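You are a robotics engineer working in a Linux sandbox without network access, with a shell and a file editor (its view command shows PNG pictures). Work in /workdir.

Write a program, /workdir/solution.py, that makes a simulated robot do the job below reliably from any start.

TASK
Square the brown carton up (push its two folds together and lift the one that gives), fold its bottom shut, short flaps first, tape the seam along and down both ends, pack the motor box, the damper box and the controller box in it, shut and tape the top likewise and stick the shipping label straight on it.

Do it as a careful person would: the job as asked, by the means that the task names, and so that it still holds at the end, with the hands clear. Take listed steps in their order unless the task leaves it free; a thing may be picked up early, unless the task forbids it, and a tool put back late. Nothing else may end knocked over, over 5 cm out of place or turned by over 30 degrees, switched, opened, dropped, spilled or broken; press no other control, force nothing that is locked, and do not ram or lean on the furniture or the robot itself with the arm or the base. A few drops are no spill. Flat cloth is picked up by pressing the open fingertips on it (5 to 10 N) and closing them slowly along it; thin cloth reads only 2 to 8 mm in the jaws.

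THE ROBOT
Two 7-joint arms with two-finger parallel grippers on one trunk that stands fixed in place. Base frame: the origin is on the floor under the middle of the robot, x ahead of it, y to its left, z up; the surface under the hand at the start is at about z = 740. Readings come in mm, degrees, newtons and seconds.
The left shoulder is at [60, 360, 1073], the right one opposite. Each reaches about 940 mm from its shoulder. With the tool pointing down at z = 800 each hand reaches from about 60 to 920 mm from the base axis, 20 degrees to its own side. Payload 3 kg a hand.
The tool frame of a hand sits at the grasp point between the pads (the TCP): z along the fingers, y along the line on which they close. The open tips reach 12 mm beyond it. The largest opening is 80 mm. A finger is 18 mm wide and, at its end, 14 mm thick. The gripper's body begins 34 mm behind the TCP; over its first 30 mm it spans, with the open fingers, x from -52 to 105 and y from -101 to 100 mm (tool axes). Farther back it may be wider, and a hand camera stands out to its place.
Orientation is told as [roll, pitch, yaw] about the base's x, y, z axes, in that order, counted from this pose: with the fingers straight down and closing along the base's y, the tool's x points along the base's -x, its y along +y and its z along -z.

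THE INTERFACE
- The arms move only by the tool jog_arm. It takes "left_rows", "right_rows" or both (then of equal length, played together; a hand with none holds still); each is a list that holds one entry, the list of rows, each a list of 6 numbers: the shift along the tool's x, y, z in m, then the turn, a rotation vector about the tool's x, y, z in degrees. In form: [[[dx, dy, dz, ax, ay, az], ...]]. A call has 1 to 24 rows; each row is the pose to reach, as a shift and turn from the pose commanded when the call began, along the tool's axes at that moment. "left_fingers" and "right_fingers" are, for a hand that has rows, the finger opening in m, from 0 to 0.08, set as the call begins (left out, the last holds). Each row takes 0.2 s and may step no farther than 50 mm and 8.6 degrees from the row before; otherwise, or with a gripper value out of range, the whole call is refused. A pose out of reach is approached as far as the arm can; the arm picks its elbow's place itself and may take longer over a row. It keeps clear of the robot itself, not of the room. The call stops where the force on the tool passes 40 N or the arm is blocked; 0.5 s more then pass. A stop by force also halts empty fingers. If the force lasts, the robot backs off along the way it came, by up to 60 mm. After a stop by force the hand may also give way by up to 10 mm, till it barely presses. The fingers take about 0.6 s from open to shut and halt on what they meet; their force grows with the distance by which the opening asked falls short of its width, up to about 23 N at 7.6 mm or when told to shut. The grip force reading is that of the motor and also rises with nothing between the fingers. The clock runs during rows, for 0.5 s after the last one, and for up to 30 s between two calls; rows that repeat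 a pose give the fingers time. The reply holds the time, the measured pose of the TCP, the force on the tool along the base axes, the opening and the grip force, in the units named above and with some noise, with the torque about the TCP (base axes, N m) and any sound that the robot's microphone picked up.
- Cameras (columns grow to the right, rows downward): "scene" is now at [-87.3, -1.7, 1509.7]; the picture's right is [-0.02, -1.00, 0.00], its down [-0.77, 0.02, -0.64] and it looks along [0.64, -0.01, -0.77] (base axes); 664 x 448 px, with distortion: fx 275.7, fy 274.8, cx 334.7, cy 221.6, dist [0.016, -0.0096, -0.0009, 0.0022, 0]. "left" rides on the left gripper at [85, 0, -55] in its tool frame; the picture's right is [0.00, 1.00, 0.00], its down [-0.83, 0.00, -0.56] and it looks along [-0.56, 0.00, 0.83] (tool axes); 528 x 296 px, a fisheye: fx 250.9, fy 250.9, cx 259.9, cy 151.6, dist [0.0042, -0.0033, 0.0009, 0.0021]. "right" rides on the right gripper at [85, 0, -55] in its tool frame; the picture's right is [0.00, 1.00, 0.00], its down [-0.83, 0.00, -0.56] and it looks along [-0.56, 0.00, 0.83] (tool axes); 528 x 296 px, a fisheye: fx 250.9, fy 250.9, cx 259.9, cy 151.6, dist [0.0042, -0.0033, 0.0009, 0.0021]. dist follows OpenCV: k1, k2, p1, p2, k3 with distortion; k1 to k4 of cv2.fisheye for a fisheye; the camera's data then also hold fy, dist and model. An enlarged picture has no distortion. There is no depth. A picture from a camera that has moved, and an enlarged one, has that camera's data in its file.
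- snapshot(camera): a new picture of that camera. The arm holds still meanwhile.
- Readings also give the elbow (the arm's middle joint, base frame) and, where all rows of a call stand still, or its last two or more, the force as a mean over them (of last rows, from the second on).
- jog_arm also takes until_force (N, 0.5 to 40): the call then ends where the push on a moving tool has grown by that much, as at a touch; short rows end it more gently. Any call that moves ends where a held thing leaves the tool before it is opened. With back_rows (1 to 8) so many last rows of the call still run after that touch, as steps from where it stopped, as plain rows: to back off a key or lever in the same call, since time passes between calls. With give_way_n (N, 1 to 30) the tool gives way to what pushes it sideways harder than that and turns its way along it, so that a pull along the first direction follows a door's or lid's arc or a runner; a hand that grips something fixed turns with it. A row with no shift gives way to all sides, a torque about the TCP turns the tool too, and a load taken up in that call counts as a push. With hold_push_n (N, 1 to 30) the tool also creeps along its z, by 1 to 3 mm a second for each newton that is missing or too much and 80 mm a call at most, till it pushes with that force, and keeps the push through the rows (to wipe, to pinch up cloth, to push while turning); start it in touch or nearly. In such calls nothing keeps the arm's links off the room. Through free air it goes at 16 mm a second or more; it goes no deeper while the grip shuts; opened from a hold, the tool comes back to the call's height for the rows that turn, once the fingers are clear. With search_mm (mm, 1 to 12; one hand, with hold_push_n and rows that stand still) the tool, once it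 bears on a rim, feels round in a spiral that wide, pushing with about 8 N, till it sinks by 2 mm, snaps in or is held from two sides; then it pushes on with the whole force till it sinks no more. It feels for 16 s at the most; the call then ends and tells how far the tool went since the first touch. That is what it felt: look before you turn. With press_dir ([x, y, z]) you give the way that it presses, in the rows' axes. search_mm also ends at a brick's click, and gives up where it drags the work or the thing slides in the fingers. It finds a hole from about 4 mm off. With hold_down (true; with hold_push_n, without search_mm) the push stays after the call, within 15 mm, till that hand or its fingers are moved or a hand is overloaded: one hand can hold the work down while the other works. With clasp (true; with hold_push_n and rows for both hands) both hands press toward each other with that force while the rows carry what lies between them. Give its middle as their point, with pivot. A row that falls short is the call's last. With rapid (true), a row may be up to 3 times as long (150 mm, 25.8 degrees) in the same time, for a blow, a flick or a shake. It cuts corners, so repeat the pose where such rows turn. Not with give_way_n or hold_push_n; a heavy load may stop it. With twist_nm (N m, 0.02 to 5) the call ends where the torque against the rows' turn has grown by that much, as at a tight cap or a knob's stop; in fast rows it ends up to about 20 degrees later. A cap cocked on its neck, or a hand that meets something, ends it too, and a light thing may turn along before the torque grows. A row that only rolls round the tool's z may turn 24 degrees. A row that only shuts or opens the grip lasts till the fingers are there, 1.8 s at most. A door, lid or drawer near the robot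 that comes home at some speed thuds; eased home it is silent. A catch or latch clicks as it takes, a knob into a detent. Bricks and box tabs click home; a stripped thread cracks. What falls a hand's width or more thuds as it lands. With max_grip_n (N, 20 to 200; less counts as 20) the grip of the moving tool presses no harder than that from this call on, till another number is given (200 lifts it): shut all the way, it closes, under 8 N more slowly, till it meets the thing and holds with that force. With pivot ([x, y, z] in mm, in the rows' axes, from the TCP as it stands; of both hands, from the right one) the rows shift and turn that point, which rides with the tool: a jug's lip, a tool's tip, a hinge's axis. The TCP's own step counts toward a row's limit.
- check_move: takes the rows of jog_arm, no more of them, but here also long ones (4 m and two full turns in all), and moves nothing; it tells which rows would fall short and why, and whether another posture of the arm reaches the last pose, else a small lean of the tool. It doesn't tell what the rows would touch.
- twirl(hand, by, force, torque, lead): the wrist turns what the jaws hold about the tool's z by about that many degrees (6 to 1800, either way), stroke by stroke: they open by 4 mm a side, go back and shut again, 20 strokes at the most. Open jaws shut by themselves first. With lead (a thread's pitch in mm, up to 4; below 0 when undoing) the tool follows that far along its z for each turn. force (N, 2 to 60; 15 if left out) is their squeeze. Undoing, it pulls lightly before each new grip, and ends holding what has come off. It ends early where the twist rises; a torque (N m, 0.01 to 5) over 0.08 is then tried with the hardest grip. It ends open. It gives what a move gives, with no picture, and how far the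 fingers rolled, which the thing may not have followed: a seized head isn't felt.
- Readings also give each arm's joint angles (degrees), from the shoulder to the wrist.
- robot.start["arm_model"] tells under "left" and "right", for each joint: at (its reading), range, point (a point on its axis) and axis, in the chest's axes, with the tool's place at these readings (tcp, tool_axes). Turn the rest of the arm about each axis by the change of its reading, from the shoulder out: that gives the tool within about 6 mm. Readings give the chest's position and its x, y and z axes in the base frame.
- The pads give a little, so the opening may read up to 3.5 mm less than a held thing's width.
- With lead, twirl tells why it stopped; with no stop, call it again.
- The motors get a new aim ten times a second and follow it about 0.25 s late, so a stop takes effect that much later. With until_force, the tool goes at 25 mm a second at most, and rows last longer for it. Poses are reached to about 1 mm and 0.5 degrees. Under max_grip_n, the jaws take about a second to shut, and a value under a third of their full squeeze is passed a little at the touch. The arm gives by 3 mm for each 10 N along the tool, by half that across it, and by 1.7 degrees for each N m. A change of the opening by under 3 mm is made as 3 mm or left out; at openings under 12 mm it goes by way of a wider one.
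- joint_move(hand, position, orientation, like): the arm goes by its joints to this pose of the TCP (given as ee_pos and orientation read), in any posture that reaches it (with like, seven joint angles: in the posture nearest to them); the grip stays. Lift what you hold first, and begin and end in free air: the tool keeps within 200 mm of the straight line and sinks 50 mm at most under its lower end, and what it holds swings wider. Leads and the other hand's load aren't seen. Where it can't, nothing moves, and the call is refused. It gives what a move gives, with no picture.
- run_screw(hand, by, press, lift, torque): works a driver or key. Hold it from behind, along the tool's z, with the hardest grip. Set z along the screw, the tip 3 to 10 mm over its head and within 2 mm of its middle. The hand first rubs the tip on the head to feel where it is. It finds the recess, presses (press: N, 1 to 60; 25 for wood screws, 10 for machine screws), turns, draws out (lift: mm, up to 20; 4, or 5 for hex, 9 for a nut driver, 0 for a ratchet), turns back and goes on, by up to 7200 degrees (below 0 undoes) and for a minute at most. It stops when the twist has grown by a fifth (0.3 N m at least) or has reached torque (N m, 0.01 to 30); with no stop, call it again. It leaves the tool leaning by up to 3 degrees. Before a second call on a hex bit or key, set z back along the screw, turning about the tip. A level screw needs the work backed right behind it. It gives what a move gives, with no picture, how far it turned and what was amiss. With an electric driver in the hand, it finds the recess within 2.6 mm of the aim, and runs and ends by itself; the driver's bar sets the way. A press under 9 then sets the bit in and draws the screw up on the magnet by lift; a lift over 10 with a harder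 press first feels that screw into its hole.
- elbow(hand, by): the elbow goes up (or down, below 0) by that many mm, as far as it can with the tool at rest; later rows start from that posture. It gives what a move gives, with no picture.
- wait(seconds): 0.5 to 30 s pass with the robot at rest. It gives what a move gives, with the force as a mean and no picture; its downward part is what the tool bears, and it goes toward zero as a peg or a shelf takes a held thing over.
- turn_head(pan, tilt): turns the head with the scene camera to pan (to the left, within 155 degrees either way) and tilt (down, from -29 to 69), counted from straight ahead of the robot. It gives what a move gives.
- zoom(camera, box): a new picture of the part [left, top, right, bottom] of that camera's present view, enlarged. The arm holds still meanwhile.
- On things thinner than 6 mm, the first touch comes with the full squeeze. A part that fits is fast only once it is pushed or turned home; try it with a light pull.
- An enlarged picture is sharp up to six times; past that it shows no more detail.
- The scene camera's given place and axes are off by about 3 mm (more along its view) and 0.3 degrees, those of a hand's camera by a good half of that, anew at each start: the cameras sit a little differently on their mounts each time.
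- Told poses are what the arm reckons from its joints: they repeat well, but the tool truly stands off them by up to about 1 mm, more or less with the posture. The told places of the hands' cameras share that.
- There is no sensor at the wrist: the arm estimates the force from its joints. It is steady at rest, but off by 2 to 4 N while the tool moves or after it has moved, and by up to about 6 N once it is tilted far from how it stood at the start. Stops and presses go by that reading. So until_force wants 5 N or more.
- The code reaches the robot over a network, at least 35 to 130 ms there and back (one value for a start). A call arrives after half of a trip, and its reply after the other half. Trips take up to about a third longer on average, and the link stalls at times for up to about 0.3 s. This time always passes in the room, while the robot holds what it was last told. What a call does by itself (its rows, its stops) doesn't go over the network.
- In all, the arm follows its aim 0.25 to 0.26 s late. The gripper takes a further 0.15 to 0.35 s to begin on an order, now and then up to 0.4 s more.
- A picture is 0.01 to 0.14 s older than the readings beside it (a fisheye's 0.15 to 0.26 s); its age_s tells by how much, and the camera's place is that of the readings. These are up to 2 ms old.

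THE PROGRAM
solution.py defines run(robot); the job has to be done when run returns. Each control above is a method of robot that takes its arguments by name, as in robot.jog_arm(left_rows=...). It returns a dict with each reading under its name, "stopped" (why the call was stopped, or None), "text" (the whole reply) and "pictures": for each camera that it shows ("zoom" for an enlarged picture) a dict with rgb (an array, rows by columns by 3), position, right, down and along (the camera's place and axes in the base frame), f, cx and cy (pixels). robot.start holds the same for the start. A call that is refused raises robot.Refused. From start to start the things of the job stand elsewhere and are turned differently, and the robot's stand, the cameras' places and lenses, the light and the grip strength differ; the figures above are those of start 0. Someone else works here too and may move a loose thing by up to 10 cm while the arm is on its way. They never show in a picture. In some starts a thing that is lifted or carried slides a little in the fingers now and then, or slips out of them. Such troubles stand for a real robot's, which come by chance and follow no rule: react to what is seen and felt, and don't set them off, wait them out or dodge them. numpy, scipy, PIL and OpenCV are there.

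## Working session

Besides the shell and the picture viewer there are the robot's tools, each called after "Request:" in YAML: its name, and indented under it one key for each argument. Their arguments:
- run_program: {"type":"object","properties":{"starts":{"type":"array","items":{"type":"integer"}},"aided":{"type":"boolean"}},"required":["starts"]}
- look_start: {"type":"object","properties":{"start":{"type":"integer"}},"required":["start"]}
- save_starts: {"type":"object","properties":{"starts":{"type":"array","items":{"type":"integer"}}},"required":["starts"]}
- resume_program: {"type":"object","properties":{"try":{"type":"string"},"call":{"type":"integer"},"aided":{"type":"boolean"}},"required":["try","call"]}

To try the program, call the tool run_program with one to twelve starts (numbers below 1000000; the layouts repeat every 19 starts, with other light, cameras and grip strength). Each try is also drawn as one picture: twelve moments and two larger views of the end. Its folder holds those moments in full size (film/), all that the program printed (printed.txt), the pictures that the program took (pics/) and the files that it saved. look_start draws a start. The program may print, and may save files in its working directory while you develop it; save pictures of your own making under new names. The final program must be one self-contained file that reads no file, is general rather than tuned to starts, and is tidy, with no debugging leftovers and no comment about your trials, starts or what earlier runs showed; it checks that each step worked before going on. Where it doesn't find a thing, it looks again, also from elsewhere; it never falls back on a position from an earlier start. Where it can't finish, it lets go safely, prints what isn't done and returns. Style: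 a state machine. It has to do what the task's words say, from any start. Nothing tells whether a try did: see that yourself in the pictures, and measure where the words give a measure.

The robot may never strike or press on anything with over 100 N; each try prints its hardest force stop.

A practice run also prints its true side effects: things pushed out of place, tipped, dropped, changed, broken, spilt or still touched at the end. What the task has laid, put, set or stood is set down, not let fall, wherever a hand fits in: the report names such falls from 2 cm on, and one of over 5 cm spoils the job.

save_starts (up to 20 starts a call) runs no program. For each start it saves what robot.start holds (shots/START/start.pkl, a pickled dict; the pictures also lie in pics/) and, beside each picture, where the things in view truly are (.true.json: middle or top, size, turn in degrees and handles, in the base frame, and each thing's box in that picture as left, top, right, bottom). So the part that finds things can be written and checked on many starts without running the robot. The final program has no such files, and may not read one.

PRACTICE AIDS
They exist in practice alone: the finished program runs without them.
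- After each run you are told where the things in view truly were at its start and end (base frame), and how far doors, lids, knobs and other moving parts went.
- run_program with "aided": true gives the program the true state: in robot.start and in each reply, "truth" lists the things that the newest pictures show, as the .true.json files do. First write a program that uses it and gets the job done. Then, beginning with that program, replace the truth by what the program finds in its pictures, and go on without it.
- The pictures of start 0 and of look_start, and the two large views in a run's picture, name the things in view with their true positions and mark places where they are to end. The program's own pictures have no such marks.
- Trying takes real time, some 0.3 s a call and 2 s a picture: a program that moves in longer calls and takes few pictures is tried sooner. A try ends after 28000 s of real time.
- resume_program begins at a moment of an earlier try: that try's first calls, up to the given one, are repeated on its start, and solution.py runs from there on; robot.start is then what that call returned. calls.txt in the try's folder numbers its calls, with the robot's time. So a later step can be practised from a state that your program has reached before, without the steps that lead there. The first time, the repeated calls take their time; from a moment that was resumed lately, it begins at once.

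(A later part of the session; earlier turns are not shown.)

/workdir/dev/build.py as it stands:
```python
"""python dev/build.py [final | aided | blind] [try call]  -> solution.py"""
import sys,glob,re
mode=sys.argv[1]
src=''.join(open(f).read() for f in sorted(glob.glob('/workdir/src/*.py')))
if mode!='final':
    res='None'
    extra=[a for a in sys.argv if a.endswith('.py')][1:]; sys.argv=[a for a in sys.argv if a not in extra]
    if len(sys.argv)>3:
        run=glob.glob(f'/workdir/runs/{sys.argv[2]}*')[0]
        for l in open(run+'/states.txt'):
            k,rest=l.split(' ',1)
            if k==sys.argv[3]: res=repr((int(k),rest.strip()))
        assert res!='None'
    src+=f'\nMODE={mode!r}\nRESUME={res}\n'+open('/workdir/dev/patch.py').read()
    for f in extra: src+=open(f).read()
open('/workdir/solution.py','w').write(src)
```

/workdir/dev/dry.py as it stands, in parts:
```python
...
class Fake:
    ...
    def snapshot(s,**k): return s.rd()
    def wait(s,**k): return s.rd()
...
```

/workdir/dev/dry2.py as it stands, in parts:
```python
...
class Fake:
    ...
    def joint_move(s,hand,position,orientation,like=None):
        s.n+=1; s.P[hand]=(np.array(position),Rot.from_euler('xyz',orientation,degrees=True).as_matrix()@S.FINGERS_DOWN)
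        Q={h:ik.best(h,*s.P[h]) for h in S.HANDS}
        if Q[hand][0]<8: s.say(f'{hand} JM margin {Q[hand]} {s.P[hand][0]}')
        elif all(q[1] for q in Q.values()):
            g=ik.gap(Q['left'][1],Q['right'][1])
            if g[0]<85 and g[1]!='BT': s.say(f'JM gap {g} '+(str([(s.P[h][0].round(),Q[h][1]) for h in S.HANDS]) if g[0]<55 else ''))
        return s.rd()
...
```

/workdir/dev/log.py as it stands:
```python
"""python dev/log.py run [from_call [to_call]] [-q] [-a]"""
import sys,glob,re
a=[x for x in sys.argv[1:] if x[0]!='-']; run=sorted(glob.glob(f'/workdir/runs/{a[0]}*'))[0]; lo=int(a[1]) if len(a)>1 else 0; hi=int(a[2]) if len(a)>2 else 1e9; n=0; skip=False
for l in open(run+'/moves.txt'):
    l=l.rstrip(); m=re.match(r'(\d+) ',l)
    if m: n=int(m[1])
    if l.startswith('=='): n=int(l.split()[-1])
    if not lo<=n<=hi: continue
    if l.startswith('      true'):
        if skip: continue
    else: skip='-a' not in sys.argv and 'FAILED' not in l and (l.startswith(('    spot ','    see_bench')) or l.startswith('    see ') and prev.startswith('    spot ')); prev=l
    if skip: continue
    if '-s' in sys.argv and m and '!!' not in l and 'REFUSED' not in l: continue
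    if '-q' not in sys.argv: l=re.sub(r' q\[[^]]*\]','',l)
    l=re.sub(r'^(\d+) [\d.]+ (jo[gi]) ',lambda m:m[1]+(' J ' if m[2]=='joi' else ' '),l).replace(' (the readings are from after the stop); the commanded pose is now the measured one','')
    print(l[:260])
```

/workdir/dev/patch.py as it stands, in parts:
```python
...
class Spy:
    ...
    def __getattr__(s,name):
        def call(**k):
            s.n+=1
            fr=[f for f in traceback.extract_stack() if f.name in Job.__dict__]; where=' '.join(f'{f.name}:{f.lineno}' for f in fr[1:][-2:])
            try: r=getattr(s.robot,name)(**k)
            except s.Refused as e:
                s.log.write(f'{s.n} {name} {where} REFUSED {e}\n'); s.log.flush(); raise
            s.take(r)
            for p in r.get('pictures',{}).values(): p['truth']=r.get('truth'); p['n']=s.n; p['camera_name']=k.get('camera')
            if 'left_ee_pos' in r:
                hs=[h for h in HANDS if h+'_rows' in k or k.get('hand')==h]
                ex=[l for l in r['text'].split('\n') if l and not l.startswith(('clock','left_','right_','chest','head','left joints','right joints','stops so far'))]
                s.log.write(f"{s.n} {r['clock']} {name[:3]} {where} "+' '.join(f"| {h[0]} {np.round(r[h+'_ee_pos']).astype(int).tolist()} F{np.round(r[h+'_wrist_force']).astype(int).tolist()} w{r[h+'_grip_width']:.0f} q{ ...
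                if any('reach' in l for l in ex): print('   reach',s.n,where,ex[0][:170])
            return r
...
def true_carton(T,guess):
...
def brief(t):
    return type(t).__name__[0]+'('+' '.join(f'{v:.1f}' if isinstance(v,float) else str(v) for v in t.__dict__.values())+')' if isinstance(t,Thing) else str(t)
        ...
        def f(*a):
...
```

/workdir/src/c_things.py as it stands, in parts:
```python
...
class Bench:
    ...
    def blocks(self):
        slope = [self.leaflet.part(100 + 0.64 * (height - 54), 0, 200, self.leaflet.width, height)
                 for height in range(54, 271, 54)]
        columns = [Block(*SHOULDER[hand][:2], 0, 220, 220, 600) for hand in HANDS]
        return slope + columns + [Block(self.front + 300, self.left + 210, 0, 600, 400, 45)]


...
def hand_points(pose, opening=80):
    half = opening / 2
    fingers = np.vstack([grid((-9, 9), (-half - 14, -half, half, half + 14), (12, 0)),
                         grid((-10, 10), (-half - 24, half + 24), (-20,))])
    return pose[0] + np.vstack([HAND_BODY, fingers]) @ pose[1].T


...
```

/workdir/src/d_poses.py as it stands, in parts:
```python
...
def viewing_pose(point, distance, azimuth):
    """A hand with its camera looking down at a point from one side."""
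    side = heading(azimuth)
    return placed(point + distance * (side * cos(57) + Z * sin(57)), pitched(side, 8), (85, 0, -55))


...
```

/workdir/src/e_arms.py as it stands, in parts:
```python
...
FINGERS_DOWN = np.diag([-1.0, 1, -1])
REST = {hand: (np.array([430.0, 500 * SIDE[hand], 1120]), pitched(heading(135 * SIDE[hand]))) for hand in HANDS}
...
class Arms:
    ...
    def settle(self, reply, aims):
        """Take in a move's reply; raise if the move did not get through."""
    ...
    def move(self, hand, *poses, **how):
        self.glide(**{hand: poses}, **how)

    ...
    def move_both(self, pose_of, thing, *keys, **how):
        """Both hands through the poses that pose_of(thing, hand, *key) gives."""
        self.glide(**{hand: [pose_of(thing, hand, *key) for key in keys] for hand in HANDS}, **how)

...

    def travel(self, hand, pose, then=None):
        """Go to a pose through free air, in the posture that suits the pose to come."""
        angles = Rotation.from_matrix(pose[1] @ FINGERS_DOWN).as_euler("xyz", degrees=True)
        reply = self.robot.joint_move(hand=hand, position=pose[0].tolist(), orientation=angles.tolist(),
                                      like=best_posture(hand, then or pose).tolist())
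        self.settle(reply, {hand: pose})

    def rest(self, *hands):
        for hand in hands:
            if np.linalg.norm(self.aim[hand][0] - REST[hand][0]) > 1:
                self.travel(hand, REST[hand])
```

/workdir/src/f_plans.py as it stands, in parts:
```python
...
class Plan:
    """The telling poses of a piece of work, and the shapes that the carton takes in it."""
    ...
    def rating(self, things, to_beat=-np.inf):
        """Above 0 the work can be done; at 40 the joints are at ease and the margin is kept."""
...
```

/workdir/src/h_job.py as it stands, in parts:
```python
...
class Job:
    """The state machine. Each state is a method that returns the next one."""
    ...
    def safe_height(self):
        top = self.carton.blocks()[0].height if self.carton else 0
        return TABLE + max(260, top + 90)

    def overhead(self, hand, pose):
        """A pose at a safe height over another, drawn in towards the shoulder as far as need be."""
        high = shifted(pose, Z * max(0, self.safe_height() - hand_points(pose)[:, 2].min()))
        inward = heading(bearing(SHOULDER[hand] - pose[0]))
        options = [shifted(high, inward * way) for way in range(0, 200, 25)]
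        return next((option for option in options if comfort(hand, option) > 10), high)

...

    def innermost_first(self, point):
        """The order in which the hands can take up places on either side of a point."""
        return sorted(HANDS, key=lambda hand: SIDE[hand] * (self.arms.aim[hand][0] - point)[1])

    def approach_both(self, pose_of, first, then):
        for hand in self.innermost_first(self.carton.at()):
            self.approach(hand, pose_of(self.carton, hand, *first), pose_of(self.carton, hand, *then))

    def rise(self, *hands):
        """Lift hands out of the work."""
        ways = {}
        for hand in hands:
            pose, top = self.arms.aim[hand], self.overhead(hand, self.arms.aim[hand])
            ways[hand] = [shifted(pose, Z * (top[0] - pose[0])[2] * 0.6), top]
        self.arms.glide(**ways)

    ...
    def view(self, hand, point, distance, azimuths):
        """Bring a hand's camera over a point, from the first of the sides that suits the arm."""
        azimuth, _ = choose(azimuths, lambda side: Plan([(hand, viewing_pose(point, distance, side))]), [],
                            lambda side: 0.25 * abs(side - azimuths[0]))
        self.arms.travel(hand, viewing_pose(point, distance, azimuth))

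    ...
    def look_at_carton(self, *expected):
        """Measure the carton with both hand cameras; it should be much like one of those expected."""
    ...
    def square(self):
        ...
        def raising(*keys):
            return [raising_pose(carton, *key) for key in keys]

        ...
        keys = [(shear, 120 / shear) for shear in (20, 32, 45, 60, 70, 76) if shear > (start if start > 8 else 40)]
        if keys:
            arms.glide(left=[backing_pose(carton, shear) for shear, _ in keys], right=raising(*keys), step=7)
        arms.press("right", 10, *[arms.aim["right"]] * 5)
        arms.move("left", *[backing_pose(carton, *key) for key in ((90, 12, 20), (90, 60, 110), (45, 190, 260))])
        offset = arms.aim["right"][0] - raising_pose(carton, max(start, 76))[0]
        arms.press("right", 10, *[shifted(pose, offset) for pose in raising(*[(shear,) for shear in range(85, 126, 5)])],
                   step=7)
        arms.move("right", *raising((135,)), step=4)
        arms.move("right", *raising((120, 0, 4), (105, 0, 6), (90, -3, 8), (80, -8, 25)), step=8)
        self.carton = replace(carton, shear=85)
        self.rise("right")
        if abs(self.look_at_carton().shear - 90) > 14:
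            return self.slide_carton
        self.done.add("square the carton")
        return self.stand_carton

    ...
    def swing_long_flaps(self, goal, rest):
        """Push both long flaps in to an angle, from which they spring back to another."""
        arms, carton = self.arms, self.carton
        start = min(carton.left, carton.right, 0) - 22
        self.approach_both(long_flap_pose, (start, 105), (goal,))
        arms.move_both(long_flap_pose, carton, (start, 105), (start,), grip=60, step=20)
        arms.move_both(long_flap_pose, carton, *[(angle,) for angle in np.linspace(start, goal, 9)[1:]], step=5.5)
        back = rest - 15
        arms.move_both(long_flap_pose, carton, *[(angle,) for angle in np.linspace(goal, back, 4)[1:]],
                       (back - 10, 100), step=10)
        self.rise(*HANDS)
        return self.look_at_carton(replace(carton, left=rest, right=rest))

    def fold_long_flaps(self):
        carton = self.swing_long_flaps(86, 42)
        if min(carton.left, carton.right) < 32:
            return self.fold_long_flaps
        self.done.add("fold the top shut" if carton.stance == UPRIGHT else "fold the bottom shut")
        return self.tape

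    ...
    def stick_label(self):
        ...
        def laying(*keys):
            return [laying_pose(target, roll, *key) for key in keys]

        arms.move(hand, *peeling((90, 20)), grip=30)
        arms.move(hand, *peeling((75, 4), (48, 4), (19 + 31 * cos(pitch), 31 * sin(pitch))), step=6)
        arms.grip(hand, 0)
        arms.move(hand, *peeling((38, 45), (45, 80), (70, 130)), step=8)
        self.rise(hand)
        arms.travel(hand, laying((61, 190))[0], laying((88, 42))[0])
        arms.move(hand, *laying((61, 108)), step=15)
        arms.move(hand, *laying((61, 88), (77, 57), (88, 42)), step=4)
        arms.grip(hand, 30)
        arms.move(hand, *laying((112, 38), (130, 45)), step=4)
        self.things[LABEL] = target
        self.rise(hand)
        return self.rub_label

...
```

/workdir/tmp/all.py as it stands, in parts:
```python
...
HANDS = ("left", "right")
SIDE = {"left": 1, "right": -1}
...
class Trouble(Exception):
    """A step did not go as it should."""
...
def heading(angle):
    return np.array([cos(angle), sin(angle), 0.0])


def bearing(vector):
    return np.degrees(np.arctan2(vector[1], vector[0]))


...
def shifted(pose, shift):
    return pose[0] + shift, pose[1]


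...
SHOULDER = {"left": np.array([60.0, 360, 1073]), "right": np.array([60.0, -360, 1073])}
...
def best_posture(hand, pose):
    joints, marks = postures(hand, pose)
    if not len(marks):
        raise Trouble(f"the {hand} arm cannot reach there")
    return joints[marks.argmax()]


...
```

Request:
resume_program:
  try: "064_start5"
  call: 75
  aided: true

```text
start 5: the program ran to its end; ended at 176 s after 28 calls; force stops 0; side effects: none; picture: runs/071_start5/film.png
truly, at the start (base frame, mm): brown carton middle [605.0, -264.0, 742.0], turned -85.0 degrees; motor box middle [489.0, -48.0, 765.0], turned 121.0 degrees; brown carton inside top [561.0, -268.0, 818.0], turned -85.0 degrees; damper box middle [478.0, 47.0, 757.0], turned 40.0 degrees; controller box middle [583.0, 98.0, 755.0], turned 84.0 degrees; shipping label middle [697.0, -33.0, 815.0], turned -106.0 degrees; brown carton back bottom flap middle [529.0, -421.0, 751.0], turned to 0.0 degrees (shut 90.0, open 0.0); brown carton back wall middle [618.0, -414.0, 751.0], turned to 178.0 degrees (shut 90.0, open 0.0); brown carton front bottom flap middle [517.0, -272.0, 742.0], turned to 0.0 degrees (shut 90.0, open 0.0); landing cloth middle [545.0, 239.0, 760.0], its own corners [[571.0, 339.0, 741.0], [606.0, 260.0, 756.0], [576.0, 188.0, 782.0], [428.0, 276.0, 741.0]], 23% lying open; brown carton left bottom flap middle [518.0, -236.0, 748.0], turned to 0.0 degrees (shut 90.0, open 0.0); brown carton back top flap middle [706.0, -406.0, 751.0], turned to 0.0 degrees (shut 90.0, open 0.0); brown carton left wall middle [603.0, -229.0, 748.0], turned to 2.0 degrees (shut 90.0, open 0.0); brown carton front top flap middle [694.0, -257.0, 742.0], turned to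 0.0 degrees (shut 90.0, open 0.0); label feeder middle [723.0, -40.0, 777.0], turned -106.0 degrees; brown carton left top flap middle [687.0, -222.0, 748.0], turned to 0.0 degrees (shut 90.0, open 0.0)
truly, at the end (base frame, mm): brown carton middle [509.0, -200.0, 742.0], turned -85.0 degrees; motor box middle [679.0, 120.0, 765.0], turned 135.0 degrees; brown carton inside top [464.0, -204.0, 818.0], turned -85.0 degrees; damper box middle [468.0, 105.0, 757.0], turned 90.0 degrees; controller box middle [583.0, 98.0, 755.0], turned 84.0 degrees; shipping label middle [697.0, -33.0, 815.0], turned -106.0 degrees; brown carton right bottom flap middle [436.0, -335.0, 816.0], turned to 0.0 degrees (shut 90.0, open 0.0); brown carton back bottom flap middle [423.0, -241.0, 892.0], turned to 0.4 degrees (shut 90.0, open 0.0); brown carton right wall middle [521.0, -328.0, 817.0], turned to 77.4 degrees (shut 90.0, open 0.0); brown carton back wall middle [512.0, -232.0, 892.0], turned to 102.6 degrees (shut 90.0, open 0.0); spare motor middle [495.0, 480.0, 763.0], turned -90.0 degrees; lens filter tin middle [495.0, 575.0, 761.0], turned -90.0 degrees; brown carton right top flap middle [605.0, -320.0, 816.0], turned to -0.0 degrees (shut 90.0, open 0.0); brown carton back top flap middle [600.0, -224.0, 892.0], turned to 0.0 degrees (shut 90.0, open 0.0); wind meter middle [600.0, 528.0, 760.0], turned -90.0 degrees; spare battery middle [495.0, 670.0, 762.0], turned -90.0 degrees
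truly, parts that move: brown carton back bottom flap turns from 90 (shut) to 0 (open) degrees: 0 at the start, 0 to 0.4 on the way, 0.4 at the end; brown carton back wall turns from 90 (shut) to 0 (open) degrees: 178 at the start, 45 to 178 on the way, 102.6 at the end; brown carton front bottom flap turns from 90 (shut) to 0 (open) degrees: 0 at the start, 0 to 0.2 on the way, 0.2 at the end; brown carton left bottom flap turns from 90 (shut) to 0 (open) degrees: 0 at the start, 0 to 0.2 on the way, 0.2 at the end; brown carton back top flap turns from 90 (shut) to 0 (open) degrees: 0 at the start, 0 to 0 on the way, 0 at the end; brown carton left wall turns from 90 (shut) to 0 (open) degrees: 2 at the start, 2 to 135 on the way, 77.4 at the end; brown carton front top flap turns from 90 (shut) to 0 (open) degrees: 0 at the start, 0 to 0.2 on the way, 0.2 at the end; brown carton left top flap turns from 90 (shut) to 0 (open) degrees: 0 at the start, 0 to 0 on the way, 0 at the end
stand_carton: it found no way there; nothing moved
stand_carton: it found no way there; nothing moved
too much trouble 103
calls 103 real 33
```

```bash
cd /workdir && python dev/log.py 071 82 106 -q
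```

```text
82 run:997 square:1267 | l [497,-84,754] F[0,0,0] w80 q[14,49,33,106,-42,38,-14]
83 square:1269 break_folds:1298 | r [527,-415,770] F[2,-24,1] w80 q[-14,25,6,139,19,19,-30]
84 square:1269 break_folds:1299 | r [526,-403,835] F[1,-6,0] w80 q[-13,14,6,142,17,28,-27]
85 run:997 square:1274 | l [497,-77,755] F[-1,8,0] w80 q[3,51,35,116,-45,10,-17] | r [519,-317,904] F[-3,-12,16] w80 q[-6,2,10,144,14,34,-12]
86 run:997 square:1275 | r [519,-316,904] F[-1,-10,9] w80 q[-7,2,10,144,15,35,-13]
87 run:997 square:1276 | l [480,107,1016] F[-1,-1,1] w80 q[-76,30,106,138,-28,48,-35]
88 run:997 square:1278 | r [509,-205,898] F[-1,1,7] w79 q[1,4,17,143,16,31,0]
89 run:997 square:1280 | r [507,-187,858] F[-1,-1,9] w80 q[2,11,18,143,16,25,0]
90 run:997 square:1281 | r [517,-311,921] F[-1,0,-1] w80 q[-6,0,10,144,16,38,-14]
91 square:1283 rise:1044 | r [517,-311,1020] F[1,0,0] w80 q[-6,-11,9,139,15,53,-11]
92 J look_at_carton:1103 view:1084 | r [483,-356,1145] F[0,1,-1] w80 q[7,-26,-9,134,4,70,-82]
93 J look_at_carton:1103 view:1084 | l [483,-65,1145] F[0,-2,-1] w80 q[35,3,9,106,4,65,-38]
    see_carton  C(508.4 -199.9 -84.6 lying 77.5 0 0 0 0) 0.4s
      true C(509.0 -200.0 -85.0 lying 77.4 0 0 0 0)
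== stand_carton 95
96 J run:997 stand_carton:1311 | r [430,-500,1120] F[1,1,1] w80 q[-8,-30,-12,140,-6,69,-60]
97 joint_move stand_carton:1312 approach:1028 REFUSED it found no way there; nothing moved
98 J run:1000 let_go:1062 | l [429,501,1120] F[2,-2,0] w80 q[-6,-30,-13,140,-7,69,-60]
    spot_carton  C(505.5 -195.1 -85.0 lying 77.4 0 0 0 0) 0.3s
      true C(509.0 -200.0 -85.0 lying 77.4 0 0 0 0)
== stand_carton 102
103 joint_move stand_carton:1312 approach:1028 REFUSED it found no way there; nothing moved
```

```bash
cd /workdir && python - <<'E'
p=open('src/h_job.py').read()
old=p[p.index("    def overhead(self, hand, pose):"):p.index("    def innermost_first")]
new='''    def overheads(self, hand, pose):
        """Poses at a safe height over another, drawn in towards the shoulder more and more."""
        high = shifted(pose, Z * max(0, self.safe_height() - hand_points(pose)[:, 2].min()))
        inward = heading(bearing(SHOULDER[hand] - pose[0]))
        options = [shifted(high, inward * way) for way in range(0, 260, 25)]
        return [option for option in options
                if Plan([(hand, option)], margin=80).rating([self.bench], 10) > 10] or options

    def approach(self, hand, pose, then=None):
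        self.arms.travel(hand, self.overheads(hand, pose)[::2], then or pose)

'''
p=p.replace(old,new)
p=p.replace("self.overhead(hand, self.arms.aim[hand])","self.overheads(hand, self.arms.aim[hand])[0]")
p=p.replace("self.arms.travel(hand, viewing_pose(point, distance, azimuth))","self.arms.travel(hand, [viewing_pose(point, distance, azimuth + SIDE[hand] * more) for more in (0, 15, 30)])")
p=p.replace("arms.travel(hand, laying((61, 190))[0], laying((88, 42))[0])","arms.travel(hand, laying((61, 190), (100, 220)), laying((88, 42))[0])")
p=p.replace('''        arms.move("right", *raising((135,)), step=4)
''','''        arms.move("right", *raising((135,)), step=4)
        self.robot.wait(seconds=15)
''')
open('src/h_job.py','w').write(p)
p=open('src/e_arms.py').read()
old=p[p.index("    def travel("):p.index("    def rest(")]
new='''    def travel(self, hand, poses, then=None):
        """Go through free air to the first of some poses that has a way, in the posture for the pose to come."""
        for pose in poses:
            angles = Rotation.from_matrix(pose[1] @ FINGERS_DOWN).as_euler("xyz", degrees=True)
            try:
                reply = self.robot.joint_move(hand=hand, position=pose[0].tolist(), orientation=angles.tolist(),
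                                              like=best_posture(hand, then or pose).tolist())
            except self.robot.Refused:
                continue
            return self.settle(reply, {hand: pose})
        raise Trouble(f"the {hand} arm finds no way there")

'''
p=p.replace(old,new).replace("self.travel(hand, REST[hand])","self.travel(hand, [REST[hand]])")
open('src/e_arms.py','w').write(p)
p=open('src/c_things.py').read()
p=p.replace("0, 220, 220, 600)","0, 250, 250, 600)")
open('src/c_things.py','w').write(p)
p=open('dev/patch.py').read()
p=p.replace("fr[1:][-2:])","fr[1:][:1]+fr[2:][-1:])").replace("if f.name in Job.__dict__]","if f.name in Job.__dict__ and f.name!='run' or f.name=='<module>'][-9:]; fr=[fr[0]]+[f for f in fr if f.name!='<module>']")
open('dev/patch.py','w').write(p)
E
grep -n "where=" dev/patch.py; python dev/build.py aided 064 75
```

```text
18:            fr=[f for f in traceback.extract_stack() if f.name in Job.__dict__ and f.name!='run' or f.name=='<module>'][-9:]; fr=[fr[0]]+[f for f in fr if f.name!='<module>']; where=' '.join(f'{f.name}:{f.lineno}' for f in fr[1:][:1]+fr[2:][-1:])
```

Request:
resume_program:
  try: "064_start5"
  call: 75
  aided: true

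```text
start 5: the program ran to its end; ended at 307 s after 84 calls; force stops 2, the hardest at 46 N; side effects: none; picture: runs/072_start5/film.png
truly, at the start (base frame, mm): brown carton middle [605.0, -264.0, 742.0], turned -85.0 degrees; motor box middle [489.0, -48.0, 765.0], turned 121.0 degrees; brown carton inside top [561.0, -268.0, 818.0], turned -85.0 degrees; damper box middle [478.0, 47.0, 757.0], turned 40.0 degrees; controller box middle [583.0, 98.0, 755.0], turned 84.0 degrees; shipping label middle [697.0, -33.0, 815.0], turned -106.0 degrees; brown carton back bottom flap middle [529.0, -421.0, 751.0], turned to 0.0 degrees (shut 90.0, open 0.0); brown carton back wall middle [618.0, -414.0, 751.0], turned to 178.0 degrees (shut 90.0, open 0.0); brown carton front bottom flap middle [517.0, -272.0, 742.0], turned to 0.0 degrees (shut 90.0, open 0.0); landing cloth middle [545.0, 239.0, 760.0], its own corners [[571.0, 339.0, 741.0], [606.0, 260.0, 756.0], [576.0, 188.0, 782.0], [428.0, 276.0, 741.0]], 23% lying open; brown carton left bottom flap middle [518.0, -236.0, 748.0], turned to 0.0 degrees (shut 90.0, open 0.0); brown carton back top flap middle [706.0, -406.0, 751.0], turned to 0.0 degrees (shut 90.0, open 0.0); brown carton left wall middle [603.0, -229.0, 748.0], turned to 2.0 degrees (shut 90.0, open 0.0); brown carton front top flap middle [694.0, -257.0, 742.0], turned to 0.0 degrees (shut 90.0, open 0.0); label feeder middle [723.0, -40.0, 777.0], turned -106.0 degrees; brown carton left top flap middle [687.0, -222.0, 748.0], turned to 0.0 degrees (shut 90.0, open 0.0)
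truly, at the end (base frame, mm): brown carton middle [554.0, -344.0, 866.0], turned 13.0 degrees; motor box middle [679.0, 120.0, 765.0], turned 135.0 degrees; brown carton inside top [537.0, -270.0, 911.0], turned 13.0 degrees; damper box middle [468.0, 105.0, 757.0], turned 90.0 degrees; controller box middle [583.0, 98.0, 755.0], turned 84.0 degrees; shipping label middle [697.0, -33.0, 815.0], turned -106.0 degrees; brown carton front bottom flap middle [553.0, -339.0, 955.0], turned to 8.3 degrees (shut 90.0, open 0.0); brown carton left bottom flap middle [465.0, -286.0, 917.0], turned to 84.7 degrees (shut 90.0, open 0.0); brown carton left wall middle [428.0, -294.0, 866.0], turned to 90.0 degrees (shut 90.0, open 0.0); brown carton back bottom flap middle [521.0, -201.0, 955.0], turned to 9.7 degrees (shut 90.0, open 0.0); brown carton right bottom flap middle [609.0, -253.0, 919.0], turned to 81.1 degrees (shut 90.0, open 0.0); spare motor middle [495.0, 480.0, 763.0], turned -90.0 degrees; lens filter tin middle [495.0, 575.0, 761.0], turned -90.0 degrees; brown carton left top flap middle [428.0, -294.0, 782.0], turned to -0.0 degrees (shut 90.0, open 0.0); brown carton front top flap middle [554.0, -344.0, 778.0], turned to 1.2 degrees (shut 90.0, open 0.0); wind meter middle [600.0, 528.0, 760.0], turned -90.0 degrees
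truly, parts that move: brown carton back bottom flap turns from 90 (shut) to 0 (open) degrees: 0 at the start, -1.9 to 25.5 on the way, 9.7 at the end; brown carton back wall turns from 90 (shut) to 0 (open) degrees: 178 at the start, 45 to 178 on the way, 90 at the end; brown carton front bottom flap turns from 90 (shut) to 0 (open) degrees: 0 at the start, 0 to 21.7 on the way, 8.3 at the end; brown carton left bottom flap turns from 90 (shut) to 0 (open) degrees: 0 at the start, 0 to 165 on the way, 84.7 at the end; brown carton back top flap turns from 90 (shut) to 0 (open) degrees: 0 at the start, -0.3 to 2 on the way, 1.5 at the end; brown carton left wall turns from 90 (shut) to 0 (open) degrees: 2 at the start, 2 to 135 on the way, 90 at the end; brown carton front top flap turns from 90 (shut) to 0 (open) degrees: 0 at the start, -0.2 to 2.1 on the way, 1.2 at the end; brown carton left top flap turns from 90 (shut) to 0 (open) degrees: 0 at the start, 0 to 0 on the way, -0 at the end
fold_long_flaps: stopped in row 15 (left hand): the force on the tool passed its limit at 42 N (the readings are from after the stop); the commanded pose is now the measured one
fold_long_flaps: stopped in row 15 (left hand): the force on the tool passed its limit at 46 N (the readings are from after the stop); the commanded pose is now the measured one
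too much trouble 159
calls 159 real 125
```

```bash
cd /workdir && python dev/log.py 072 89 152
```

```text
89 square:1286 | r [507,-186,858] F[-1,-1,9] w80
90 171.4 wai square:1287
91 square:1288 | r [518,-311,921] F[0,1,-1] w80
92 square:1290 rise:1050 | r [517,-311,1020] F[1,0,-2] w80
93 J square:1291 view:1090 | r [483,-355,1145] F[0,1,0] w80
94 J square:1291 view:1090 | l [483,-65,1145] F[1,0,-1] w80
    see_carton  C(508.8 -199.5 -84.6 lying 92.5 0 0 0 0) 0.4s
      true C(509.0 -200.0 -85.0 lying 92.6 0 0 0 0)
== stand_carton 96
97 J stand_carton:1318 | r [430,-500,1120] F[0,2,1] w80
98 J stand_carton:1319 approach:1034 | l [331,-170,1101] F[0,-1,2] w80
99 stand_carton:1320 | l [343,-192,896] F[-1,-2,3] w36
100 stand_carton:1321 | l [402,-203,895] F[-1,-2,2] w36
101 stand_carton:1322 pinch:1341 | l [402,-202,896] F[0,-3,1] w3
102 stand_carton:1332 | l [584,-186,998] F[-1,-1,0] w3
103 stand_carton:1332 | l [589,-215,987] F[0,0,0] w3
104 stand_carton:1334 | l [591,-215,974] F[0,1,2] w3
105 stand_carton:1336 unpinch:1345 | l [590,-214,974] F[0,1,2] w30
106 stand_carton:1336 unpinch:1346 | l [580,-208,1017] F[0,0,-1] w30
107 stand_carton:1336 rise:1050 | l [580,-208,1096] F[0,0,0] w30
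108 J stand_carton:1337 view:1090 | l [523,-135,1193] F[0,-1,0] w30
109 J stand_carton:1337 view:1090 | r [523,-424,1193] F[0,0,0] w80
    see_carton  C(541.4 -274.0 -35.9 bottom up 86.8 0.5 1.5 0 0) 1.1s
      true C(542.0 -274.0 -35.0 bottom up 85.8 0.1 0.2 0.1 0.0)
== stand_carton 111
== turn_for_short_flaps 111
== fold_short_flaps 111
112 J fold_short_flaps:1373 approach:1034 | l [386,-165,1108] F[1,0,2] w30
113 J fold_short_flaps:1373 approach:1034 | r [697,-383,1109] F[-1,-1,1] w80
114 fold_short_flaps:1374 | l [394,-171,968] F[0,0,2] w80 | r [689,-377,968] F[0,-1,1] w80
115 fold_short_flaps:1375 | l [460,-216,905] F[1,-2,4] w80 | r [625,-332,904] F[-2,0,4] w80
116 fold_short_flaps:1375 | l [427,-193,892] F[4,-3,4] w80 | r [658,-354,890] F[-3,3,6] w80
117 fold_short_flaps:1377 | l [391,-167,987] F[1,-3,0] w80 | r [693,-380,987] F[-2,0,0] w80
118 fold_short_flaps:1378 rise:1050 | l [391,-168,1109] F[0,-1,0] w80 | r [694,-380,1109] F[0,1,1] w80
119 J fold_short_flaps:1379 view:1090 | l [517,-128,1193] F[-1,0,0] w80
120 J fold_short_flaps:1379 view:1090 | r [516,-419,1193] F[2,1,0] w80
    see_carton  C(543.5 -274.0 -35.0 bottom up 90.8 0.1 1.7 86 86) 0.6s
      true C(544.0 -274.0 -34.0 bottom up 89.3 0.1 1.3 85.2 81.4)
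== turn_for_long_flaps 122
123 J turn_for_long_flaps:1383 turn_carton:1355 | r [431,-500,1120] F[0,1,1] w80
124 J turn_for_long_flaps:1383 approach:1034 | l [568,-197,1097] F[-1,0,0] w80
125 turn_for_long_flaps:1383 turn_carton:1357 | l [568,-197,1022] F[0,0,1] w44
126 turn_for_long_flaps:1383 turn_carton:1358 | l [579,-204,974] F[-2,0,0] w44
127 turn_for_long_flaps:1383 pinch:1341 | l [579,-205,974] F[0,0,1] w3
128 turn_for_long_flaps:1383 turn_carton:1360 | l [519,-208,974] F[1,-1,2] w3
129 turn_for_long_flaps:1383 unpinch:1345 | l [519,-208,974] F[2,0,0] w30
130 turn_for_long_flaps:1383 unpinch:1346 | l [508,-211,1018] F[-1,-1,0] w30
131 turn_for_long_flaps:1383 rise:1050 | l [508,-211,1096] F[0,0,1] w30
132 J turn_for_long_flaps:1383 view:1090 | l [523,-134,1193] F[1,-1,-1] w30
133 J turn_for_long_flaps:1383 view:1090 | r [524,-425,1193] F[0,-1,2] w80
    see_carton  C(547.0 -280 14.6 bottom up 88.3 1.1 0.8 85.2 81.4) 0.6s
      true C(546.5 -281.0 15.0 bottom up 87.5 -0.2 1.2 85.1 81.2)
== turn_for_long_flaps 135
== fold_long_flaps 135
136 J fold_long_flaps:1399 approach:1034 | r [581,-408,1110] F[0,-2,-1] w80
137 J fold_long_flaps:1399 approach:1034 | l [512,-154,1111] F[-1,-2,1] w30
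138 fold_long_flaps:1399 swing_long_flaps:1390 | l [517,-170,974] F[-2,1,0] w60 | r [576,-390,974] F[0,-3,0] w59
139 fold_long_flaps:1399 swing_long_flaps:1391 | l [536,-219,984] F[-3,5,5] w60 | r [566,-348,982] F[1,-7,0] w59 !! stopped in row 15 (left hand): the force on the tool passed its limit at 42 N
140 let_go:1068 | l [536,-218,984] F[-2,4,4] w80
141 let_go:1068 rise:1050 | l [535,-220,1100] F[-1,0,0] w80
142 let_go:1068 | r [566,-346,981] F[1,-2,0] w80
143 let_go:1068 rise:1050 | r [566,-347,1098] F[0,0,-1] w80
144 J let_go:1068 | l [430,500,1120] F[0,-1,1] w80
145 J let_go:1068 | r [430,-500,1120] F[2,1,0] w80
    spot_carton  C(543.3 -268.8 13.0 bottom up 87.5 -0.2 1.2 85.1 81.2) 0.3s
      true C(540.5 -272.0 15.0 bottom up 89.9 9.2 7.9 84.8 81.3)
== fold_long_flaps 149
150 J fold_long_flaps:1399 approach:1034 | r [573,-396,1110] F[0,-2,-1] w80
151 J fold_long_flaps:1399 approach:1034 | l [514,-140,1110] F[-1,2,1] w80
152 fold_long_flaps:1399 swing_long_flaps:1390 | l [518,-158,973] F[-2,1,2] w60 | r [568,-380,973] F[1,-3,0] w59
```

View /workdir/runs/072_start5/film.png

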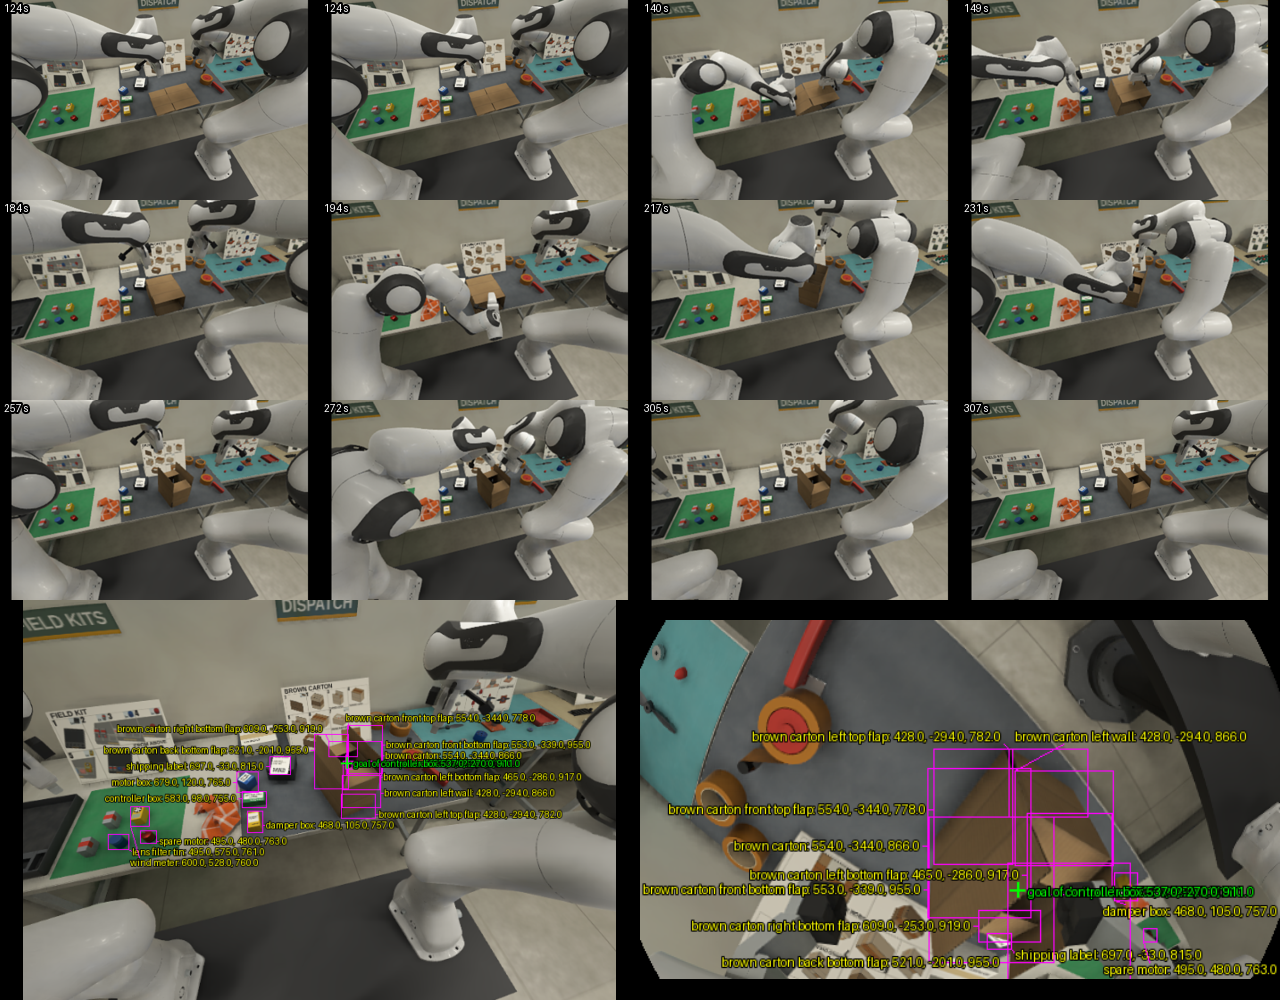

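```bash
cd /workdir && cat > dev/x_sf.py <<'E'

def fold_short_flaps(self):
    arms=self.arms
    for dwell in (3,0,10):
        carton=self.carton
        self.approach_both(short_flap_pose, (0, 110, 15, 25), (60, 60))
        arms.move_both(short_flap_pose, carton, (0, 110, 15, 25), (0, 60, 15, 15), grip=80, step=25)
        arms.move_both(short_flap_pose, carton, (0, 60), (20, 60), (40, 60), (60, 60), (80, 60), (90, 57, 20),
                       (100, 52, 25), (105, 40, 20), (115, 32), (135, 30, 10), (150, 30, 8), (165, 30, 5), step=5.5)
        if dwell: self.robot.wait(seconds=dwell)
        self.robot.snapshot(camera='scene'); print('at',brief(true_carton(self.robot.truth,carton)))
        arms.move_both(short_flap_pose, carton, (135, 30, 10), (120, 30), (90, 30), (45, 45), (0, 80, 15, 20), step=10)
        self.rise(*HANDS)
        print(dwell,brief(self.look_at_carton(replace(carton, near=86, far=86))))
    self.robot.wait(seconds=30); print(brief(self.look_at_carton()))
    raise SystemExit
Job.fold_short_flaps=fold_short_flaps; MAX_TROUBLE=0
E
python dev/build.py aided 072 111 dev/x_sf.py; grep -c "" runs/072_start5/calls.txt; sed -n 75,80p runs/072_start5/calls.txt
```

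```text
159
75 124.0 s zoom
76 124.1 s snapshot
77 124.2 s snapshot
78 124.2 s snapshot
79 126.4 s joint_move
80 129.3 s joint_move
```

Request:
resume_program:
  try: "072_start5"
  call: 111
  aided: true

```text
start 5: the program ran to its end; ended at 331 s after 46 calls; force stops 0; side effects: none; picture: runs/073_start5/film.png
truly, at the start (base frame, mm): brown carton middle [605.0, -264.0, 742.0], turned -85.0 degrees; motor box middle [489.0, -48.0, 765.0], turned 121.0 degrees; brown carton inside top [561.0, -268.0, 818.0], turned -85.0 degrees; damper box middle [478.0, 47.0, 757.0], turned 40.0 degrees; controller box middle [583.0, 98.0, 755.0], turned 84.0 degrees; shipping label middle [697.0, -33.0, 815.0], turned -106.0 degrees; brown carton back bottom flap middle [529.0, -421.0, 751.0], turned to 0.0 degrees (shut 90.0, open 0.0); brown carton back wall middle [618.0, -414.0, 751.0], turned to 178.0 degrees (shut 90.0, open 0.0); brown carton front bottom flap middle [517.0, -272.0, 742.0], turned to 0.0 degrees (shut 90.0, open 0.0); landing cloth middle [545.0, 239.0, 760.0], its own corners [[571.0, 339.0, 741.0], [606.0, 260.0, 756.0], [576.0, 188.0, 782.0], [428.0, 276.0, 741.0]], 23% lying open; brown carton left bottom flap middle [518.0, -236.0, 748.0], turned to 0.0 degrees (shut 90.0, open 0.0); brown carton back top flap middle [706.0, -406.0, 751.0], turned to 0.0 degrees (shut 90.0, open 0.0); brown carton left wall middle [603.0, -229.0, 748.0], turned to 2.0 degrees (shut 90.0, open 0.0); brown carton front top flap middle [694.0, -257.0, 742.0], turned to 0.0 degrees (shut 90.0, open 0.0); label feeder middle [723.0, -40.0, 777.0], turned -106.0 degrees; brown carton left top flap middle [687.0, -222.0, 748.0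], turned to 0.0 degrees (shut 90.0, open 0.0)
truly, at the end (base frame, mm): brown carton middle [495.0, -335.0, 866.0], turned -34.0 degrees; motor box middle [679.0, 120.0, 765.0], turned 135.0 degrees; brown carton inside top [538.0, -272.0, 911.0], turned -34.0 degrees; damper box middle [468.0, 105.0, 757.0], turned 90.0 degrees; controller box middle [583.0, 98.0, 755.0], turned 84.0 degrees; shipping label middle [697.0, -33.0, 815.0], turned -106.0 degrees; brown carton front bottom flap middle [495.0, -335.0, 955.0], turned to 0.6 degrees (shut 90.0, open 0.0); brown carton back bottom flap middle [584.0, -211.0, 955.0], turned to 1.0 degrees (shut 90.0, open 0.0); brown carton left bottom flap middle [478.0, -232.0, 908.0], turned to 98.3 degrees (shut 90.0, open 0.0); brown carton right bottom flap middle [601.0, -314.0, 907.0], turned to 99.7 degrees (shut 90.0, open 0.0); brown carton left wall middle [448.0, -210.0, 866.0], turned to 88.6 degrees (shut 90.0, open 0.0); brown carton back wall middle [585.0, -211.0, 866.0], turned to 91.4 degrees (shut 90.0, open 0.0); brown carton right wall middle [632.0, -336.0, 866.0], turned to 88.6 degrees (shut 90.0, open 0.0); brown carton front top flap middle [495.0, -335.0, 778.0], turned to 1.3 degrees (shut 90.0, open 0.0); brown carton left top flap middle [448.0, -210.0, 782.0], turned to -0.0 degrees (shut 90.0, open 0.0); brown carton back top flap middle [584.0, -211.0, 778.0], turned to 0.8 degrees (shut 90.0, open 0.0)
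truly, parts that move: brown carton back bottom flap turns from 90 (shut) to 0 (open) degrees: 0 at the start, -1.9 to 1 on the way, 1 at the end; brown carton back wall turns from 90 (shut) to 0 (open) degrees: 178 at the start, 45 to 178 on the way, 91.4 at the end; brown carton front bottom flap turns from 90 (shut) to 0 (open) degrees: 0 at the start, 0 to 0.6 on the way, 0.6 at the end; brown carton left bottom flap turns from 90 (shut) to 0 (open) degrees: 0 at the start, 0 to 162.9 on the way, 98.3 at the end; brown carton back top flap turns from 90 (shut) to 0 (open) degrees: 0 at the start, 0 to 0.9 on the way, 0.8 at the end; brown carton left wall turns from 90 (shut) to 0 (open) degrees: 2 at the start, 2 to 135 on the way, 88.6 at the end; brown carton front top flap turns from 90 (shut) to 0 (open) degrees: 0 at the start, 0 to 3.4 on the way, 1.3 at the end; brown carton left top flap turns from 90 (shut) to 0 (open) degrees: 0 at the start, 0 to 0 on the way, -0 at the end
at C(543.0 -273.5 -35.0 bottom up 89.3 0.5 0.6 161.5 161.1)
3 C(542.5 -273.5 -35.0 bottom up 89.4 0.5 0.6 93.9 93.6)
at C(542.0 -273.5 -35.0 bottom up 87.7 1.0 0.6 162.9 164.3)
0 C(541.5 -273.0 -35.0 bottom up 88.5 1.0 0.6 95.2 95.3)
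at C(540.0 -273.5 -35.0 bottom up 87.4 1.0 0.6 161.9 164.4)
10 C(540.0 -273.0 -34.0 bottom up 88.6 1.0 0.6 98.3 99.7)
C(540.0 -273.0 -34.0 bottom up 88.6 1.0 0.6 98.3 99.7)
calls 157 real 71
```

```bash
cd /workdir && python - <<'E'
p=open('src/h_job.py').read()
p=p.replace("self.robot.wait(seconds=15)","self.robot.wait(seconds=8)")
p=p.replace("""(150, 30, 8), (165, 30, 5), step=5.5)
""","""(150, 30, 8), (161, 30, 5), step=5.5)
        self.robot.wait(seconds=4)
""")
p=p.replace("""        back = rest - 15
""","""        self.robot.wait(seconds=3)
        back = rest - 15
""").replace("self.swing_long_flaps(86, 42)","self.swing_long_flaps(86, 50)")
open('src/h_job.py','w').write(p)
E
python dev/build.py aided 072 111
```

```text
(no output)
```

Request:
resume_program:
  try: "072_start5"
  call: 111
  aided: true

```text
start 5: the program ran to its end; ended at 849 s after 301 calls; force stops 2, the hardest at 40 N; side effects: none; picture: runs/074_start5/film.png
truly, at the start (base frame, mm): brown carton middle [605.0, -264.0, 742.0], turned -85.0 degrees; motor box middle [489.0, -48.0, 765.0], turned 121.0 degrees; brown carton inside top [561.0, -268.0, 818.0], turned -85.0 degrees; damper box middle [478.0, 47.0, 757.0], turned 40.0 degrees; controller box middle [583.0, 98.0, 755.0], turned 84.0 degrees; shipping label middle [697.0, -33.0, 815.0], turned -106.0 degrees; brown carton back bottom flap middle [529.0, -421.0, 751.0], turned to 0.0 degrees (shut 90.0, open 0.0); brown carton back wall middle [618.0, -414.0, 751.0], turned to 178.0 degrees (shut 90.0, open 0.0); brown carton front bottom flap middle [517.0, -272.0, 742.0], turned to 0.0 degrees (shut 90.0, open 0.0); landing cloth middle [545.0, 239.0, 760.0], its own corners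 [[571.0, 339.0, 741.0], [606.0, 260.0, 756.0], [576.0, 188.0, 782.0], [428.0, 276.0, 741.0]], 23% lying open; brown carton left bottom flap middle [518.0, -236.0, 748.0], turned to 0.0 degrees (shut 90.0, open 0.0); brown carton back top flap middle [706.0, -406.0, 751.0], turned to 0.0 degrees (shut 90.0, open 0.0); brown carton left wall middle [603.0, -229.0, 748.0], turned to 2.0 degrees (shut 90.0, open 0.0); brown carton front top flap middle [694.0, -257.0, 742.0], turned to 0.0 degrees (shut 90.0, open 0.0); label feeder middle [723.0, -40.0, 777.0], turned -106.0 degrees; brown carton left top flap middle [687.0, -222.0, 748.0], turned to 0.0 degrees (shut 90.0, open 0.0)
truly, at the end (base frame, mm): brown carton middle [570.0, -355.0, 792.0], turned -165.0 degrees; motor box middle [559.0, -323.0, 768.0], turned 104.0 degrees; damper box middle [542.0, -258.0, 761.0], turned 15.0 degrees; controller box middle [554.0, -306.0, 808.0], turned 105.0 degrees; shipping label middle [477.0, -217.0, 836.0], turned -164.0 degrees; brown carton right top flap middle [476.0, -299.0, 838.0], turned to 92.5 degrees (shut 90.0, open 0.0); brown carton front top flap middle [560.0, -318.0, 843.0], turned to 90.3 degrees (shut 90.0, open 0.0); spare motor middle [495.0, 480.0, 763.0], turned -90.0 degrees; lens filter tin middle [495.0, 575.0, 761.0], turned -90.0 degrees; brown carton right wall middle [439.0, -310.0, 792.0], turned to 87.5 degrees (shut 90.0, open 0.0); brown carton back top flap middle [535.0, -245.0, 843.0], turned to 90.4 degrees (shut 90.0, open 0.0); wind meter middle [600.0, 528.0, 760.0], turned -90.0 degrees; spare battery middle [495.0, 670.0, 762.0], turned -90.0 degrees; brown carton left top flap middle [619.0, -264.0, 837.0], turned to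 92.8 degrees (shut 90.0, open 0.0); spare battery middle [600.0, 623.0, 762.0], turned -90.0 degrees; brown carton right bottom flap middle [476.0, -299.0, 745.0], turned to 89.7 degrees (shut 90.0, open 0.0)
truly, parts that move: brown carton back bottom flap turns from 90 (shut) to 0 (open) degrees: 0 at the start, 0 to 90.4 on the way, 90 at the end; brown carton back wall turns from 90 (shut) to 0 (open) degrees: 178 at the start, 90.6 to 178 on the way, 92.5 at the end; brown carton front bottom flap turns from 90 (shut) to 0 (open) degrees: 0 at the start, 0 to 90.4 on the way, 90 at the end; brown carton left bottom flap turns from 90 (shut) to 0 (open) degrees: 0 at the start, 0 to 159.3 on the way, 90.3 at the end; brown carton back top flap turns from 90 (shut) to 0 (open) degrees: 0 at the start, -79.7 to 90.4 on the way, 90.4 at the end; brown carton left wall turns from 90 (shut) to 0 (open) degrees: 2 at the start, 2 to 89.4 on the way, 87.5 at the end; brown carton front top flap turns from 90 (shut) to 0 (open) degrees: 0 at the start, -80.8 to 90.4 on the way, 90.3 at the end; brown carton left top flap turns from 90 (shut) to 0 (open) degrees: 0 at the start, 0 to 158.2 on the way, 92.8 at the end
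tape: stopped in row 11 (right hand): the held thing left the tool; the commanded pose is now the measured one
letting go: stopped in row 10 (right hand): the force on the tool passed its limit at 40 N (the readings are from after the stop); the commanded pose is now the measured one
rub_label: stopped in row 6 (right hand): the force on the tool passed its limit at 40 N (the readings are from after the stop); the commanded pose is now the measured one
too much trouble 412
calls 412 real 506
```

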